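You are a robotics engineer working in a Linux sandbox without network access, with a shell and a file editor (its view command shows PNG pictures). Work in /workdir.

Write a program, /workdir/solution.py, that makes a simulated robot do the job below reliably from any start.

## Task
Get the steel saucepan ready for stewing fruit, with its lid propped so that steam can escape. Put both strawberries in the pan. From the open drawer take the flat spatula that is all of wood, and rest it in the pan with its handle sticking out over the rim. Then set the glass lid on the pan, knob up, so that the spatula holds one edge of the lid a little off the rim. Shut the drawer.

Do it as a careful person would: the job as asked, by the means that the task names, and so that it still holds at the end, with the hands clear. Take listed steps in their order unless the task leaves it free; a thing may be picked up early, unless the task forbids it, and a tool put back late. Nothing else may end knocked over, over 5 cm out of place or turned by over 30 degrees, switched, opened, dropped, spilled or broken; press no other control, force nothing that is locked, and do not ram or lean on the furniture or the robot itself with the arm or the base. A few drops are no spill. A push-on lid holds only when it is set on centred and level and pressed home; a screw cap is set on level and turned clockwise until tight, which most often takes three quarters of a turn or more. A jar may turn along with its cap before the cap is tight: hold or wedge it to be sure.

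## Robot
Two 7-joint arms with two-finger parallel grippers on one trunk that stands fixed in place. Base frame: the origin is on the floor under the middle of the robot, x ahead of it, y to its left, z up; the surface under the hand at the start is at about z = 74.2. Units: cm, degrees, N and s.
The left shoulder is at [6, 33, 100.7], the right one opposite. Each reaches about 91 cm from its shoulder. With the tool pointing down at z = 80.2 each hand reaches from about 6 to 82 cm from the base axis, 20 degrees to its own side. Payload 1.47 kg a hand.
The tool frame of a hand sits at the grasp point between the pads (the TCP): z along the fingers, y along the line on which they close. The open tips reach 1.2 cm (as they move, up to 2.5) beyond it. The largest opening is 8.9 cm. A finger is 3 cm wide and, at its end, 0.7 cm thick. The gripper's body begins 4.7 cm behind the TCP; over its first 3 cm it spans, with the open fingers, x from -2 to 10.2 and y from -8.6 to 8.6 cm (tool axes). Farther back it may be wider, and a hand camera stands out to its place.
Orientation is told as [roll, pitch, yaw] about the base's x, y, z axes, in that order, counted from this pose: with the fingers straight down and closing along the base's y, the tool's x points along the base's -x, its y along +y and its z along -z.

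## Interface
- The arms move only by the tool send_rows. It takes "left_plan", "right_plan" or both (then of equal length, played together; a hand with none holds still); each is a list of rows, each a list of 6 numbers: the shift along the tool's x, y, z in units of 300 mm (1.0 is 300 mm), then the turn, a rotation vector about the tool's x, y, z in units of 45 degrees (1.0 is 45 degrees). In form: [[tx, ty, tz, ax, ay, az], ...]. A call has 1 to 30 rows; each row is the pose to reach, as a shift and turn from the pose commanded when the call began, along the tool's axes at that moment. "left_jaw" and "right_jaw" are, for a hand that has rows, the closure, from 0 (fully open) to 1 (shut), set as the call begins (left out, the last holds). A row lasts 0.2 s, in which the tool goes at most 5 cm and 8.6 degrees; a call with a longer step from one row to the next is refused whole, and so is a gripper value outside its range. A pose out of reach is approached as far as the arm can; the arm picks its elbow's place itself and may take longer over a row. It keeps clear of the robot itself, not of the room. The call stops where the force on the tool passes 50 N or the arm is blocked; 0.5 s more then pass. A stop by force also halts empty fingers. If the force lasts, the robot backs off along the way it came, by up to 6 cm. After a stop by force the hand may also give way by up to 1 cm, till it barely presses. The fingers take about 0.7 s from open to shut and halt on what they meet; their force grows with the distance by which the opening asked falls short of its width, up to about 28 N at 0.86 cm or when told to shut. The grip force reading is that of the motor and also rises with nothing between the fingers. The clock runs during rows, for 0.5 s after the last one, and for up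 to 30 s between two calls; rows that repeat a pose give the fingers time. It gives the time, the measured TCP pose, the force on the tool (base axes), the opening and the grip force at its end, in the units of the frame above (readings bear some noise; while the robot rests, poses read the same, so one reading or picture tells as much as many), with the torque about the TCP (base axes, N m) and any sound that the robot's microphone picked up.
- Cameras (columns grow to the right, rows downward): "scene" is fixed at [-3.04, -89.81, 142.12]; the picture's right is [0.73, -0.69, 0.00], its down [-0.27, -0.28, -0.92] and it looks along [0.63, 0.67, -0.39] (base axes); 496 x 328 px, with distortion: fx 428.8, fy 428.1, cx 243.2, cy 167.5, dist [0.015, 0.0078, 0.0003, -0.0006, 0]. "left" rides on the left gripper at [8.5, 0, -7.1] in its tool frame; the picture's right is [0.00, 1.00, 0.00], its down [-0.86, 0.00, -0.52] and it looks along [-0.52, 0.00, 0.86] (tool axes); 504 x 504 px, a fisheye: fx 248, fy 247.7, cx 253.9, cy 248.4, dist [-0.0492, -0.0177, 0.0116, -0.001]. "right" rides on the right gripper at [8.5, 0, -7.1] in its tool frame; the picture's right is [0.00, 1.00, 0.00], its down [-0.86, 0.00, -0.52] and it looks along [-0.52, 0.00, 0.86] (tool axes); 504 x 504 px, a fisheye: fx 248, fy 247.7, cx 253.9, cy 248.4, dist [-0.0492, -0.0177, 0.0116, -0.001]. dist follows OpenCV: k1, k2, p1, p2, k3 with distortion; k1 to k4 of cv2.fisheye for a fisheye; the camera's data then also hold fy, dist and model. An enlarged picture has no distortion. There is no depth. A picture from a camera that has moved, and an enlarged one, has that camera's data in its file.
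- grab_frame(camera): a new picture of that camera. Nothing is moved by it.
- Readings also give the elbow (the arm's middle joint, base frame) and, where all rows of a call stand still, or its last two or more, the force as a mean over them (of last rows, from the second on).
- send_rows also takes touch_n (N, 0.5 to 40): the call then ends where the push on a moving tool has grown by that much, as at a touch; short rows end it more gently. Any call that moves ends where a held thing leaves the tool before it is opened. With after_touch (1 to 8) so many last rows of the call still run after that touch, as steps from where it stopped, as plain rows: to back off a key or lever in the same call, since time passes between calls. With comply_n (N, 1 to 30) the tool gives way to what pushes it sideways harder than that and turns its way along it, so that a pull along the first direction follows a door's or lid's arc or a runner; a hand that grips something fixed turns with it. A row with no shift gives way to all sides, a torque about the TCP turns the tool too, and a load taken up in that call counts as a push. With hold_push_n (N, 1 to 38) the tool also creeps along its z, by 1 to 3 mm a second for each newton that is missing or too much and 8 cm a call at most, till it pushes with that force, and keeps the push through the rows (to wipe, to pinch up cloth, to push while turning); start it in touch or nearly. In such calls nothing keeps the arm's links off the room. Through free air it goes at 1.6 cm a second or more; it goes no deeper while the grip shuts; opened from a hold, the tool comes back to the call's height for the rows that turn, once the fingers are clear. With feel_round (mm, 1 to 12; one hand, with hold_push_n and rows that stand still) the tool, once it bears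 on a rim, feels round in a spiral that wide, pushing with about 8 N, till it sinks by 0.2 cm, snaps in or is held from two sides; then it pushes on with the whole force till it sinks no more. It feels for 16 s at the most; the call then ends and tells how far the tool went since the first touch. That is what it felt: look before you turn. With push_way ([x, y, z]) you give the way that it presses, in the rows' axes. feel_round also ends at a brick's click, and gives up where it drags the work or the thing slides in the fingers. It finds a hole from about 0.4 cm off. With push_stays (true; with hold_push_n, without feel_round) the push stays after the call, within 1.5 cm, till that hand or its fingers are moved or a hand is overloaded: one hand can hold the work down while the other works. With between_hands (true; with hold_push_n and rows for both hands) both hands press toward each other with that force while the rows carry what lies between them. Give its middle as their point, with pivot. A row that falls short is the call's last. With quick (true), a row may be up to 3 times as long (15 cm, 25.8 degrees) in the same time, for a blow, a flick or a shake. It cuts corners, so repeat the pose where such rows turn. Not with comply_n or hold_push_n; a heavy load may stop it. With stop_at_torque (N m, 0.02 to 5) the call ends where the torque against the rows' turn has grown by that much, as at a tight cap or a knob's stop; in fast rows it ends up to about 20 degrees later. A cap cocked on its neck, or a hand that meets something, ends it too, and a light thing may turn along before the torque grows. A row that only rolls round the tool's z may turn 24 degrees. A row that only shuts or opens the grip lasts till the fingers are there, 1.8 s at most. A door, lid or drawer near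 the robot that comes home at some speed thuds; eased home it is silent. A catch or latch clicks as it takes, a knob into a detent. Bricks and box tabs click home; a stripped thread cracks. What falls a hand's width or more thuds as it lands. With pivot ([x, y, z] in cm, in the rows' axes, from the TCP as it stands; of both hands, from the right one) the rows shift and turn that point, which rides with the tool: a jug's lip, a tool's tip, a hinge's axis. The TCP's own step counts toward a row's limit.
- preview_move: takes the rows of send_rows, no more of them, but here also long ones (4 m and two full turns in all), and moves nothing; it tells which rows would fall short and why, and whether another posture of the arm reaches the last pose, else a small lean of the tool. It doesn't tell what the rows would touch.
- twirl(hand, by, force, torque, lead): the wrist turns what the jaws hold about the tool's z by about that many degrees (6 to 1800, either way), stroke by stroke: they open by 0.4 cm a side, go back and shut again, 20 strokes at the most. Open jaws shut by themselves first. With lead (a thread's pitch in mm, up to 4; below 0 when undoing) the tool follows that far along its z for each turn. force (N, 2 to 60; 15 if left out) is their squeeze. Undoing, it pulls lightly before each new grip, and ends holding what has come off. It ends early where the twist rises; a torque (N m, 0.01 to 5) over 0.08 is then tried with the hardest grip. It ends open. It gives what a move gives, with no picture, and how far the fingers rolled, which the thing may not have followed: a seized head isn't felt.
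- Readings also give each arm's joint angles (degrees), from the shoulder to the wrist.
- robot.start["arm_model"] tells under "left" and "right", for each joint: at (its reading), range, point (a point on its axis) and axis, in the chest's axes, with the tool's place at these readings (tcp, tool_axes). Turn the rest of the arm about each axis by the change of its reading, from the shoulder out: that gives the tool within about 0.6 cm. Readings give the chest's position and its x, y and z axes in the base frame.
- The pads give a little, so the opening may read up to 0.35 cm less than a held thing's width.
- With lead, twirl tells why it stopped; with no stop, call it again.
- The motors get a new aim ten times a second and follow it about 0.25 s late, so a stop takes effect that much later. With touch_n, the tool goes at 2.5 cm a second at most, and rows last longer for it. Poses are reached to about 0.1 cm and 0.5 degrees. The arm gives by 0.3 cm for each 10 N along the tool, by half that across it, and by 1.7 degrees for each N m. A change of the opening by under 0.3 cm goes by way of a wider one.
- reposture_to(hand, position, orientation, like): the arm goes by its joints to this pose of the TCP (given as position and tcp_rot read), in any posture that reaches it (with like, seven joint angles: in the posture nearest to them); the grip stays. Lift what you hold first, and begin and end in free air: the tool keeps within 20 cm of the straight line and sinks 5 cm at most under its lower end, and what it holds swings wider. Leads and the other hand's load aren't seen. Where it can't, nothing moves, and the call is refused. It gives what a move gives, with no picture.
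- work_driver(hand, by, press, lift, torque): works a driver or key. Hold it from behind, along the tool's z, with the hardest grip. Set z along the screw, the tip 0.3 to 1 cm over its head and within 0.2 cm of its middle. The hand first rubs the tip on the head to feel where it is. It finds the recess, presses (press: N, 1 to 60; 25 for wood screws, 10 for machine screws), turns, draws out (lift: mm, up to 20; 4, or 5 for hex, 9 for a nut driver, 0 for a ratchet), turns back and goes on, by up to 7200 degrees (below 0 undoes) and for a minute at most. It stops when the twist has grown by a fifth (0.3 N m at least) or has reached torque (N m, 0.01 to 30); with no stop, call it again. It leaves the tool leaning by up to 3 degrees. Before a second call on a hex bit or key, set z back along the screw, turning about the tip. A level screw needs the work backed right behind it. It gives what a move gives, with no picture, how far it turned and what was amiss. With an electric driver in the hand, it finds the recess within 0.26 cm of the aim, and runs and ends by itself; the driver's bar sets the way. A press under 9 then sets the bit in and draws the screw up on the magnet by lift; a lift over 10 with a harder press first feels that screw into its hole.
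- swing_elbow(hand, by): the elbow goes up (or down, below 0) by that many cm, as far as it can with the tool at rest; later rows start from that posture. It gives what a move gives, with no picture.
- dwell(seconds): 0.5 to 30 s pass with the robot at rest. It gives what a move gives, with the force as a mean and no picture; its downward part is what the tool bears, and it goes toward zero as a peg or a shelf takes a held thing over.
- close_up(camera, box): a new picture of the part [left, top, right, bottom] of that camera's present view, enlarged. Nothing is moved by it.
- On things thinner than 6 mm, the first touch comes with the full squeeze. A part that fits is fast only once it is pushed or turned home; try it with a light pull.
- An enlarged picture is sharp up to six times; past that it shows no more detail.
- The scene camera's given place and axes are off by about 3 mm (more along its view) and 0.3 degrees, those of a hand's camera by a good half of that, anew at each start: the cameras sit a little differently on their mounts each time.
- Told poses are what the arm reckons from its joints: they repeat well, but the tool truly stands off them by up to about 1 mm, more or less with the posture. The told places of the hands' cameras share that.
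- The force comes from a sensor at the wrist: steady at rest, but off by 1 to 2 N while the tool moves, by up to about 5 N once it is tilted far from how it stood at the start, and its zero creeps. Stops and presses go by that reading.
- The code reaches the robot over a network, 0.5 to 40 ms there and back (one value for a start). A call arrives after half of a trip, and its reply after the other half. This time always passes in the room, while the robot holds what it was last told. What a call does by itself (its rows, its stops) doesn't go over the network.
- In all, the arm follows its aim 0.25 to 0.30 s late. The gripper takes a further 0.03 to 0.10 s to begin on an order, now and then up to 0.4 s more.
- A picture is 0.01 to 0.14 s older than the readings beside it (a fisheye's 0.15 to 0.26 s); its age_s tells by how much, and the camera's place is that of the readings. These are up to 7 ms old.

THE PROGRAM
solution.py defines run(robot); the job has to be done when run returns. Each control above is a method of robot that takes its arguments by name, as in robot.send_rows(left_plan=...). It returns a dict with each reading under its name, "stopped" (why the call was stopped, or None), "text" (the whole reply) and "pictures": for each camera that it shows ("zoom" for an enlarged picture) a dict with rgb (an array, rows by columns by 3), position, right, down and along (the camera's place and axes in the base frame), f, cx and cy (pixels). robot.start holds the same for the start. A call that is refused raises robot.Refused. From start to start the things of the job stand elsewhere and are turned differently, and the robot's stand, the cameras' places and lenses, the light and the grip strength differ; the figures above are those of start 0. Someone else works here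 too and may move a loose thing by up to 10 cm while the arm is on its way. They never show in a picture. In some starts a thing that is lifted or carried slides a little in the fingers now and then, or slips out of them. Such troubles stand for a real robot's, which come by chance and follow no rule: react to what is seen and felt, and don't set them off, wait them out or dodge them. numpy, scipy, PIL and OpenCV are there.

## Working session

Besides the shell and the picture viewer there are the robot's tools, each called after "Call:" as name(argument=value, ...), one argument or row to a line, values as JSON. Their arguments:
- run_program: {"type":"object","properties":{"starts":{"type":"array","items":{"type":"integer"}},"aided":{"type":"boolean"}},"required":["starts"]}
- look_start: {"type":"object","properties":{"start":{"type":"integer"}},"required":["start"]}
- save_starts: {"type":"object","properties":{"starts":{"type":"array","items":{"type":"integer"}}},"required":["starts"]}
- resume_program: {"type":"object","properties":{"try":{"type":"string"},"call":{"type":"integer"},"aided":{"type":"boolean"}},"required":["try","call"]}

Start 0 reads:
time_s: 0.0
left_position: [37.18, 58.15, 119.88]
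left_tcp_rot: [0.0, -0.1, 0.0]
left_ft_force: [0.0, 0.0, 0.0]
left_ft_torque: [0.0, 0.0, 0.0]
left_gripper_width: 8.87
left_grip_force: 0.0
left_joint angles: [-33.8, -9.7, -4.4, 88.7, -0.7, 100.9, 141.8]
left_elbow: [5.99, 33.51, 130.51]
right_position: [28.8, -14.05, 131.43]
right_tcp_rot: [0.0, 0.1, 0.0]
right_ft_force: [0.0, 0.0, 0.0]
right_ft_torque: [0.0, 0.0, 0.0]
right_gripper_width: 8.87
right_grip_force: 0.1
right_joint angles: [42.7, -13.7, -2.0, 69.4, -0.5, 124.4, -139.6]
right_elbow: [4.8, -34.4, 130.41]
chest position: [0.0, 0.01, 100.71]
chest axes: [[1.0, -0.0002, 0.0], [0.0002, 1.0, 0.0], [0.0, 0.0, 1.0]]
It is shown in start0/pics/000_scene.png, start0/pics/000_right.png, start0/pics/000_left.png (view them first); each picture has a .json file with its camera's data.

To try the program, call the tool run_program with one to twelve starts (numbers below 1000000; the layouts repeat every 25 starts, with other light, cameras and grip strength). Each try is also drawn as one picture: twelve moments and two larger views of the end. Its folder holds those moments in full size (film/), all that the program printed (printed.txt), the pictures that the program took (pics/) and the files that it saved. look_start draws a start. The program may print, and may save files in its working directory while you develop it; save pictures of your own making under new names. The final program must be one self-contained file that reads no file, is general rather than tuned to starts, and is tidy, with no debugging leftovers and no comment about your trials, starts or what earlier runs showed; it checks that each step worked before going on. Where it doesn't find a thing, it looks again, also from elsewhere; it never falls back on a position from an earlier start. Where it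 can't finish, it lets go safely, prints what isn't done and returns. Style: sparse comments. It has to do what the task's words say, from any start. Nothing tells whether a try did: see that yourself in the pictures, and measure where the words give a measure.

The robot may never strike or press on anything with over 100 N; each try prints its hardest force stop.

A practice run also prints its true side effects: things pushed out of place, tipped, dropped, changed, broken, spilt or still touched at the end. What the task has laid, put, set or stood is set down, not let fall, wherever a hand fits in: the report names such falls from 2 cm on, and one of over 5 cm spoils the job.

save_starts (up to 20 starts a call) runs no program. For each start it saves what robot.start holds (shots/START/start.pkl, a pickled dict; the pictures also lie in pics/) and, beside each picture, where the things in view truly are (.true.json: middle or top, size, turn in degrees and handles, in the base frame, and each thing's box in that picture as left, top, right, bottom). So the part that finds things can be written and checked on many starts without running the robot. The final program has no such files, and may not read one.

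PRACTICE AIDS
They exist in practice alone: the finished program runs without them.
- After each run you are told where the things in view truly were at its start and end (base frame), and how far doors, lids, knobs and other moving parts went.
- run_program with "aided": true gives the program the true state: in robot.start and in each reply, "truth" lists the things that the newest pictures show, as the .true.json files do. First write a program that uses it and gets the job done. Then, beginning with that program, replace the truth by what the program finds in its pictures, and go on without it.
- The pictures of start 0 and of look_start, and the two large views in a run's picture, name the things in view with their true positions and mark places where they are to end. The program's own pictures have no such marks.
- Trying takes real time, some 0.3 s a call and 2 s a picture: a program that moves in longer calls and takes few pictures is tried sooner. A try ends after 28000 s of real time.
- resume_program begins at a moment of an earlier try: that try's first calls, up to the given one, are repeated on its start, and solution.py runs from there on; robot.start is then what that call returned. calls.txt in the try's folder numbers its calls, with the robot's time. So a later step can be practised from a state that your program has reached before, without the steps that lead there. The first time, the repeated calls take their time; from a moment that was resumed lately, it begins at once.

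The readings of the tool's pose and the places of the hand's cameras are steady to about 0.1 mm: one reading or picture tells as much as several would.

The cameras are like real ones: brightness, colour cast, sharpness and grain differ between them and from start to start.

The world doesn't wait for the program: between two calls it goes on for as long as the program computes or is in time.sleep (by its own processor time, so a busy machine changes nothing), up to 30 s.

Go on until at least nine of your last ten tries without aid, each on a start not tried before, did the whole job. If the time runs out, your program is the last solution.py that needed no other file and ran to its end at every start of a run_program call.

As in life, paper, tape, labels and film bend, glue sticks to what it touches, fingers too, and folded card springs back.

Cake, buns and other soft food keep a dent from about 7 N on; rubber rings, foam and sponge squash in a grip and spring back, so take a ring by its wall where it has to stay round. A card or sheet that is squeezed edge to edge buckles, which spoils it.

```bash
cd /workdir && ls -laR . | head -50 && cat start0/pics/*.json && nproc && free -g && python3 -c "import cv2, scipy, numpy; print(cv2.__version__, scipy.__version__, numpy.__version__)"; pip list 2>/dev/null
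```

```text
.:
total 16
drwxr-xr-x  4 agent agent 4096 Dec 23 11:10 .
drwxr-xr-x 22 root  root  4096 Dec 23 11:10 ..
drwxr-xr-x  2 agent agent 4096 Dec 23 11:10 pics
drwxr-xr-x  3 agent agent 4096 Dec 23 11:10 start0

./pics:
total 8
drwxr-xr-x 2 agent agent 4096 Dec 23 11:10 .
drwxr-xr-x 4 agent agent 4096 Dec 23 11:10 ..

./start0:
total 12
drwxr-xr-x 3 agent agent 4096 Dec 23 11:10 .
drwxr-xr-x 4 agent agent 4096 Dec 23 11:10 ..
drwxr-xr-x 2 agent agent 4096 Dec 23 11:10 pics

./start0/pics:
total 996
drwxr-xr-x 2 agent agent   4096 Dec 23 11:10 .
drwxr-xr-x 3 agent agent   4096 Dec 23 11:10 ..
-rw-r--r-- 1 agent agent    272 Jan  1  1970 000_left.json
-rw-r--r-- 1 agent agent 368230 Jan  1  1970 000_left.png
-rw-r--r-- 1 agent agent    272 Jan  1  1970 000_right.json
-rw-r--r-- 1 agent agent 376156 Jan  1  1970 000_right.png
-rw-r--r-- 1 agent agent    272 Jan  1  1970 000_scene.json
-rw-r--r-- 1 agent agent 253587 Jan  1  1970 000_scene.png
{"position": [28.67, 58.15, 126.93], "right": [0.0002, 1.0, -0.0002], "down": [0.8552, -0.0001, 0.5183], "along": [0.5183, -0.0002, -0.8552], "f": 248.0, "cx": 253.9, "cy": 248.4, "fy": 247.7, "dist": [-0.0492, -0.0177, 0.0116, -0.001], "model": "fisheye", "age_s": 0.229}{"position": [20.34, -13.98, 138.48], "right": [0.0001, 1.0, -0.0005], "down": [0.8564, 0.0001, 0.5164], "along": [0.5164, -0.0005, -0.8564], "f": 248.0, "cx": 253.9, "cy": 248.4, "fy": 247.7, "dist": [-0.0492, -0.0177, 0.0116, -0.001], "model": "fisheye", "age_s": 0.227}{"position": [-3.04, -89.81, 142.12], "right": [0.7259, -0.6877, 0.0], "down": [-0.2695, -0.2844, -0.92], "along": [0.6328, 0.6679, -0.3918], "f": 428.8, "cx": 243.2, "cy": 167.5, "fy": 428.1, "dist": [0.015, 0.0078, 0.0003, -0.0006, 0], "model": "radial", "age_s": 0.054}2
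               total        used        free      shared  buff/cache   available
Mem:               3           0           3           0           0           3
Swap:              0           0           0
4.12.0 1.16.1 2.3.5
```

View /workdir/start0/pics/000_scene.png

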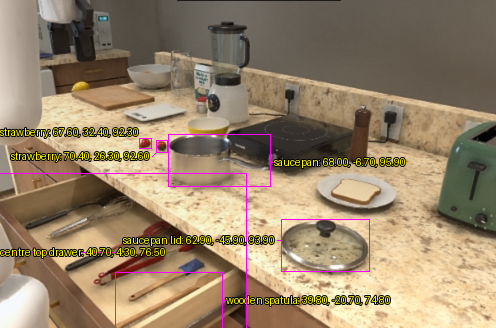

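View /workdir/start0/pics/000_right.png

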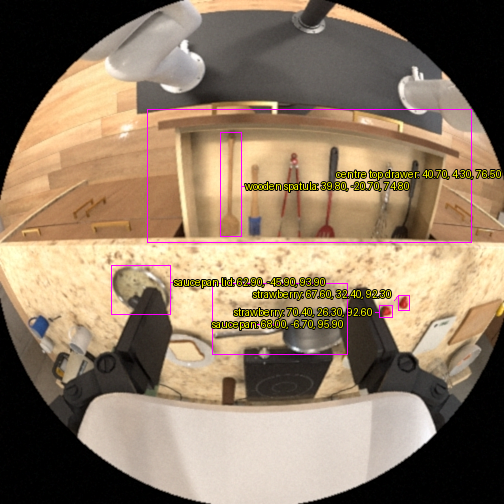

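View /workdir/start0/pics/000_left.png

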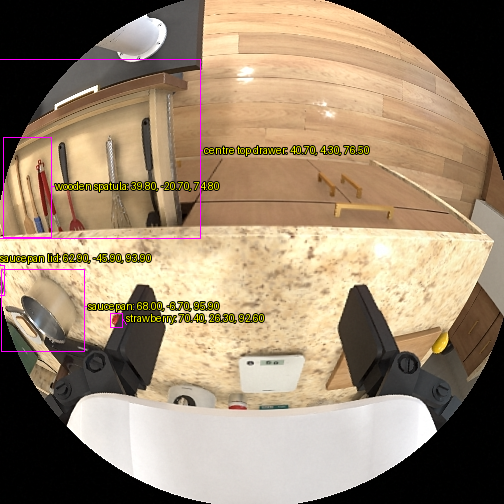

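Call:
save_starts(
  starts=[0,1,2,3,4,5,6,7,8,9,10,11,12,13,14,15,16,17,18,19],
)

```text
shots/0: start.pkl, pics/000_scene.true.json, pics/000_right.true.json, pics/000_left.true.json
shots/1: start.pkl, pics/000_scene.true.json, pics/000_right.true.json, pics/000_left.true.json
shots/2: start.pkl, pics/000_scene.true.json, pics/000_right.true.json, pics/000_left.true.json
shots/3: start.pkl, pics/000_scene.true.json, pics/000_right.true.json, pics/000_left.true.json
shots/4: start.pkl, pics/000_scene.true.json, pics/000_right.true.json, pics/000_left.true.json
shots/5: start.pkl, pics/000_scene.true.json, pics/000_right.true.json, pics/000_left.true.json
shots/6: start.pkl, pics/000_scene.true.json, pics/000_right.true.json, pics/000_left.true.json
shots/7: start.pkl, pics/000_scene.true.json, pics/000_right.true.json, pics/000_left.true.json
shots/8: start.pkl, pics/000_scene.true.json, pics/000_right.true.json, pics/000_left.true.json
shots/9: start.pkl, pics/000_scene.true.json, pics/000_right.true.json, pics/000_left.true.json
shots/10: start.pkl, pics/000_scene.true.json, pics/000_right.true.json, pics/000_left.true.json
shots/11: start.pkl, pics/000_scene.true.json, pics/000_right.true.json, pics/000_left.true.json
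shots/12: start.pkl, pics/000_scene.true.json, pics/000_right.true.json, pics/000_left.true.json
shots/13: start.pkl, pics/000_scene.true.json, pics/000_right.true.json, pics/000_left.true.json
shots/14: start.pkl, pics/000_scene.true.json, pics/000_right.true.json, pics/000_left.true.json
shots/15: start.pkl, pics/000_scene.true.json, pics/000_right.true.json, pics/000_left.true.json
shots/16: start.pkl, pics/000_scene.true.json, pics/000_right.true.json, pics/000_left.true.json
shots/17: start.pkl, pics/000_scene.true.json, pics/000_right.true.json, pics/000_left.true.json
shots/18: start.pkl, pics/000_scene.true.json, pics/000_right.true.json, pics/000_left.true.json
shots/19: start.pkl, pics/000_scene.true.json, pics/000_right.true.json, pics/000_left.true.json
```

```bash
cd /workdir && ls shots/0 shots/0/pics && for f in shots/0/pics/*.true.json; do echo $f; cat $f; echo; done; python3 -c "
import pickle
d=pickle.load(open('shots/0/start.pkl','rb'))
for k,v in d.items():
    if k=='pictures':
        for c,p in v.items(): print(c,{a:(b.shape if a=='rgb' else b) for a,b in p.items()})
    else: print(k,repr(v))
"
```

```text
shots/0:
pics
start.pkl

shots/0/pics:
000_left.json
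000_left.png
000_left.true.json
000_right.json
000_right.png
000_right.true.json
000_scene.json
000_scene.png
000_scene.true.json
shots/0/pics/000_left.true.json
{"time_s": 0.0, "things": [{"name": "strawberry", "centre": [70.4, 26.3, 92.6], "size": [4.0, 3.4, 3.2], "yaw": -108.0, "tilt": 0, "foot_top_z": [91.0, 94.2], "box": [110, 313, 122, 327]}, {"name": "saucepan", "centre": [68.0, -6.7, 95.9], "size": [34.4, 17.8, 9.7], "yaw": -88.0, "tilt": 0, "foot_top_z": [91.0, 100.7], "handles": [[68.4, -17.7, 99.5]], "box": [1, 269, 84, 351]}, {"name": "strawberry", "centre": [67.6, 32.4, 92.3], "size": [4.0, 3.2, 3.0], "yaw": -5.0, "tilt": 21, "foot_top_z": [89.9, 94.6]}, {"name": "wooden spatula", "centre": [39.8, -20.7, 74.8], "size": [29.7, 5.7, 1.1], "yaw": -3.0, "tilt": 0, "foot_top_z": [74.2, 75.3], "handles": [[33.7, -20.4, 74.8]], "box": [3, 137, 51, 237]}, {"name": "centre top drawer", "centre": [40.7, 4.3, 76.5], "handles": [[17.1, -16.5, 79.5], [17.1, 17.5, 79.5]], "moves": "slides", "axis": [-1.0, 0.0, 0.0], "now": 30.0, "shut_open": [0.0, 46.0], "box": [-7, 59, 200, 238]}, {"name": "saucepan lid", "centre": [62.9, -45.9, 93.9], "size": [18.0, 18.0, 5.8], "yaw": 34.0, "tilt": 0, "foot_top_z": [91.0, 96.8], "handles": [[62.9, -45.9, 96.2]], "box": [-7, 265, 4, 295]}]}
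shots/0/pics/000_right.true.json
{"time_s": 0.0, "things": [{"name": "strawberry", "centre": [70.4, 26.3, 92.6], "size": [4.0, 3.4, 3.2], "yaw": -108.0, "tilt": 0, "foot_top_z": [91.0, 94.2], "box": [379, 305, 392, 317]}, {"name": "saucepan", "centre": [68.0, -6.7, 95.9], "size": [34.4, 17.8, 9.7], "yaw": -88.0, "tilt": 0, "foot_top_z": [91.0, 100.7], "handles": [[68.4, -17.7, 99.5]], "box": [212, 283, 347, 354]}, {"name": "strawberry", "centre": [67.6, 32.4, 92.3], "size": [4.0, 3.2, 3.0], "yaw": -5.0, "tilt": 21, "foot_top_z": [89.9, 94.6], "box": [398, 295, 409, 310]}, {"name": "wooden spatula", "centre": [39.8, -20.7, 74.8], "size": [29.7, 5.7, 1.1], "yaw": -3.0, "tilt": 0, "foot_top_z": [74.2, 75.3], "handles": [[33.7, -20.4, 74.8]], "box": [220, 132, 241, 236]}, {"name": "centre top drawer", "centre": [40.7, 4.3, 76.5], "handles": [[17.1, -16.5, 79.5], [17.1, 17.5, 79.5]], "moves": "slides", "axis": [-1.0, 0.0, 0.0], "now": 30.0, "shut_open": [0.0, 46.0], "box": [147, 109, 471, 242]}, {"name": "saucepan lid", "centre": [62.9, -45.9, 93.9], "size": [18.0, 18.0, 5.8], "yaw": 34.0, "tilt": 0, "foot_top_z": [91.0, 96.8], "handles": [[62.9, -45.9, 96.2]], "box": [111, 265, 170, 314]}]}
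shots/0/pics/000_scene.true.json
{"time_s": 0.0, "things": [{"name": "strawberry", "centre": [70.4, 26.3, 92.6], "size": [4.0, 3.4, 3.2], "yaw": -108.0, "tilt": 0, "foot_top_z": [91.0, 94.2], "box": [156, 140, 167, 152]}, {"name": "saucepan", "centre": [68.0, -6.7, 95.9], "size": [34.4, 17.8, 9.7], "yaw": -88.0, "tilt": 0, "foot_top_z": [91.0, 100.7], "handles": [[68.4, -17.7, 99.5]], "box": [168, 134, 270, 186]}, {"name": "strawberry", "centre": [67.6, 32.4, 92.3], "size": [4.0, 3.2, 3.0], "yaw": -5.0, "tilt": 21, "foot_top_z": [89.9, 94.6], "box": [139, 138, 151, 148]}, {"name": "wooden spatula", "centre": [39.8, -20.7, 74.8], "size": [29.7, 5.7, 1.1], "yaw": -3.0, "tilt": 0, "foot_top_z": [74.2, 75.3], "handles": [[33.7, -20.4, 74.8]], "box": [115, 272, 222, 330]}, {"name": "centre top drawer", "centre": [40.7, 4.3, 76.5], "handles": [[17.1, -16.5, 79.5], [17.1, 17.5, 79.5]], "moves": "slides", "axis": [-1.0, 0.0, 0.0], "now": 30.0, "shut_open": [0.0, 46.0], "box": [-16, 173, 246, 336]}, {"name": "saucepan lid", "centre": [62.9, -45.9, 93.9], "size": [18.0, 18.0, 5.8], "yaw": 34.0, "tilt": 0, "foot_top_z": [91.0, 96.8], "handles": [[62.9, -45.9, 96.2]], "box": [281, 219, 369, 271]}]}
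stopped None
text 'time_s: 0.0\nleft_position: [37.18, 58.15, 119.88]\nleft_tcp_rot: [0.0, -0.1, 0.0]\nleft_ft_force: [0.0, 0.0, 0.0]\nleft_ft_torque: [0.0, 0.0, 0.0]\nleft_gripper_width: 8.87\nleft_grip_force: 0.0\nleft_joint angles: [-33.8, -9.7, -4.4, 88.7, -0.7, 100.9, 141.8]\nleft_elbow: [5.99, 33.51, 130.51]\nright_position: [28.8, -14.05, 131.43]\nright_tcp_rot: [0.0, 0.1, 0.0]\nright_ft_force: [0.0, 0.0, 0.0]\nright_ft_torque: [0.0, 0.0, 0.0]\nright_gripper_width: 8.87\nright_grip_force: 0.1\nright_joint angles: [42.7, -13.7, -2.0, 69.4, -0.5, 124.4, -139.6]\nright_elbow: [4.8, -34.4, 130.41]\nchest position: [0.0, 0.01, 100.71]\nchest axes: [[1.0, -0.0002, 0.0], [0.0002, 1.0, 0.0], [0.0, 0.0, 1.0]]'
time_s 0.0
left_position [37.18, 58.15, 119.88]
left_tcp_rot [0.0, -0.1, 0.0]
left_ft_force [0.0, 0.0, 0.0]
left_ft_torque [0.0, 0.0, 0.0]
left_gripper_width 8.87
left_grip_force 0.0
left_joint angles [-33.8, -9.7, -4.4, 88.7, -0.7, 100.9, 141.8]
left_elbow [5.99, 33.51, 130.51]
right_position [28.8, -14.05, 131.43]
right_tcp_rot [0.0, 0.1, 0.0]
right_ft_force [0.0, 0.0, 0.0]
right_ft_torque [0.0, 0.0, 0.0]
right_gripper_width 8.87
right_grip_force 0.1
right_joint angles [42.7, -13.7, -2.0, 69.4, -0.5, 124.4, -139.6]
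right_elbow [4.8, -34.4, 130.41]
chest position [0.0, 0.01, 100.71]
chest axes [[1.0, -0.0002, 0.0], [0.0002, 1.0, 0.0], [0.0, 0.0, 1.0]]
scene {'position': array([ -3.04, -89.81, 142.12]), 'right': array([ 0.7259, -0.6877,  0.    ]), 'down': array([-0.2695, -0.2844, -0.92  ]), 'along': array([ 0.6328,  0.6679, -0.3918]), 'f': 428.8, 'cx': 243.2, 'cy': 167.5, 'fy': 428.1, 'dist': array([ 0.015 ,  0.0078,  0.0003, -0.0006,  0.    ]), 'model': 'radial', 'age_s': 0.054, 'rgb': (328, 496, 3)}
right {'position': array([ 20.34, -13.98, 138.48]), 'right': array([ 1.e-04,  1.e+00, -5.e-04]), 'down': array([8.564e-01, 1.000e-04, 5.164e-01]), 'along': array([ 5.164e-01, -5.000e-04, -8.564e-01]), 'f': 248.0, 'cx': 253.9, 'cy': 248.4, 'fy': 247.7, 'dist': array([-0.0492, -0.0177,  0.0116, -0.001 ]), 'model': 'fisheye', 'age_s': 0.227, 'rgb': (504, 504, 3)}
left {'position': array([ 28.67,  58.15, 126.93]), 'right': array([ 2.e-04,  1.e+00, -2.e-04]), 'down': array([ 8.552e-01, -1.000e-04,  5.183e-01]), 'along': array([ 5.183e-01, -2.000e-04, -8.552e-01]), 'f': 248.0, 'cx': 253.9, 'cy': 248.4, 'fy': 247.7, 'dist': array([-0.0492, -0.0177,  0.0116, -0.001 ]), 'model': 'fisheye', 'age_s': 0.229, 'rgb': (504, 504, 3)}
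arm_model {'left': {'at': [-33.77, -9.68, -4.36, 88.74, -0.71, 100.88, 141.81], 'range': [[-175.0, 175.0], [-116.0, 118.0], [-175.0, 175.0], [-3.0, 181.0], [-175.0, 175.0], [-95.0, 178.0], [-175.0, 175.0]], 'point': [[6.0, 33.0, 0.0], [6.0, 33.0, 0.0], [1.91, 30.26, 28.88], [5.97, 33.46, 29.76], [31.18, 53.44, 43.86], [31.18, 53.44, 43.86], [37.16, 58.14, 34.16]], 'axis': [[0.0, 0.0, -1.0], [-0.5559, 0.8313, 0.0], [0.1397, 0.0934, -0.9858], [-0.6166, 0.7872, -0.0128], [-0.7715, -0.6074, -0.1893], [-0.6185, 0.7858, -0.0007], [-0.0009, 0.0002, 1.0]], 'slides': [False, False, False, False, False, False, False], 'tcp': [37.18, 58.13, 19.18], 'tool_axes': [[-1.0, -0.0003, -0.0009], [-0.0003, 1.0, -0.0002], [0.0009, -0.0002, -1.0]]}, 'right': {'at': [42.66, -13.72, -2.02, 69.42, -0.55, 124.38, -139.62], 'range': [[-175.0, 175.0], [-116.0, 118.0], [-175.0, 175.0], [-3.0, 181.0], [-175.0, 175.0], [-95.0, 178.0], [-175.0, 175.0]], 'point': [[6.0, -33.0, 0.0], [6.0, -33.0, 0.0], [0.89, -37.71, 28.46], [4.76, -34.39, 29.71], [23.05, -18.95, 55.41], [23.05, -18.95, 55.41], [28.82, -14.03, 45.69]], 'axis': [[0.0, 0.0, 1.0], [-0.6776, 0.7354, 0.0], [-0.1744, -0.1607, 0.9715], [-0.652, 0.7582, 0.0084], [0.6295, 0.5352, 0.5633], [-0.6479, 0.7617, 0.0005], [-0.0015, -0.0007, -1.0]], 'slides': [False, False, False, False, False, False, False], 'tcp': [28.8, -14.04, 30.71], 'tool_axes': [[-1.0, -0.0002, 0.0015], [-0.0002, 1.0, -0.0007], [-0.0015, -0.0007, -1.0]]}}
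```

Call:
save_starts(
  starts=[20,21,22,23,24,25,26,27,28,29,30,31,32,33,34,35,36,37,38,39],
)

```text
shots/20: start.pkl, pics/000_scene.true.json, pics/000_right.true.json, pics/000_left.true.json
shots/21: start.pkl, pics/000_scene.true.json, pics/000_right.true.json, pics/000_left.true.json
shots/22: start.pkl, pics/000_scene.true.json, pics/000_right.true.json, pics/000_left.true.json
shots/23: start.pkl, pics/000_scene.true.json, pics/000_right.true.json, pics/000_left.true.json
shots/24: start.pkl, pics/000_scene.true.json, pics/000_right.true.json, pics/000_left.true.json
shots/25: start.pkl, pics/000_scene.true.json, pics/000_right.true.json, pics/000_left.true.json
shots/26: start.pkl, pics/000_scene.true.json, pics/000_right.true.json, pics/000_left.true.json
shots/27: start.pkl, pics/000_scene.true.json, pics/000_right.true.json, pics/000_left.true.json
shots/28: start.pkl, pics/000_scene.true.json, pics/000_right.true.json, pics/000_left.true.json
shots/29: start.pkl, pics/000_scene.true.json, pics/000_right.true.json, pics/000_left.true.json
shots/30: start.pkl, pics/000_scene.true.json, pics/000_right.true.json, pics/000_left.true.json
shots/31: start.pkl, pics/000_scene.true.json, pics/000_right.true.json, pics/000_left.true.json
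shots/32: start.pkl, pics/000_scene.true.json, pics/000_right.true.json, pics/000_left.true.json
shots/33: start.pkl, pics/000_scene.true.json, pics/000_right.true.json, pics/000_left.true.json
shots/34: start.pkl, pics/000_scene.true.json, pics/000_right.true.json, pics/000_left.true.json
shots/35: start.pkl, pics/000_scene.true.json, pics/000_right.true.json, pics/000_left.true.json
shots/36: start.pkl, pics/000_scene.true.json, pics/000_right.true.json, pics/000_left.true.json
shots/37: start.pkl, pics/000_scene.true.json, pics/000_right.true.json, pics/000_left.true.json
shots/38: start.pkl, pics/000_scene.true.json, pics/000_right.true.json, pics/000_left.true.json
shots/39: start.pkl, pics/000_scene.true.json, pics/000_right.true.json, pics/000_left.true.json
```

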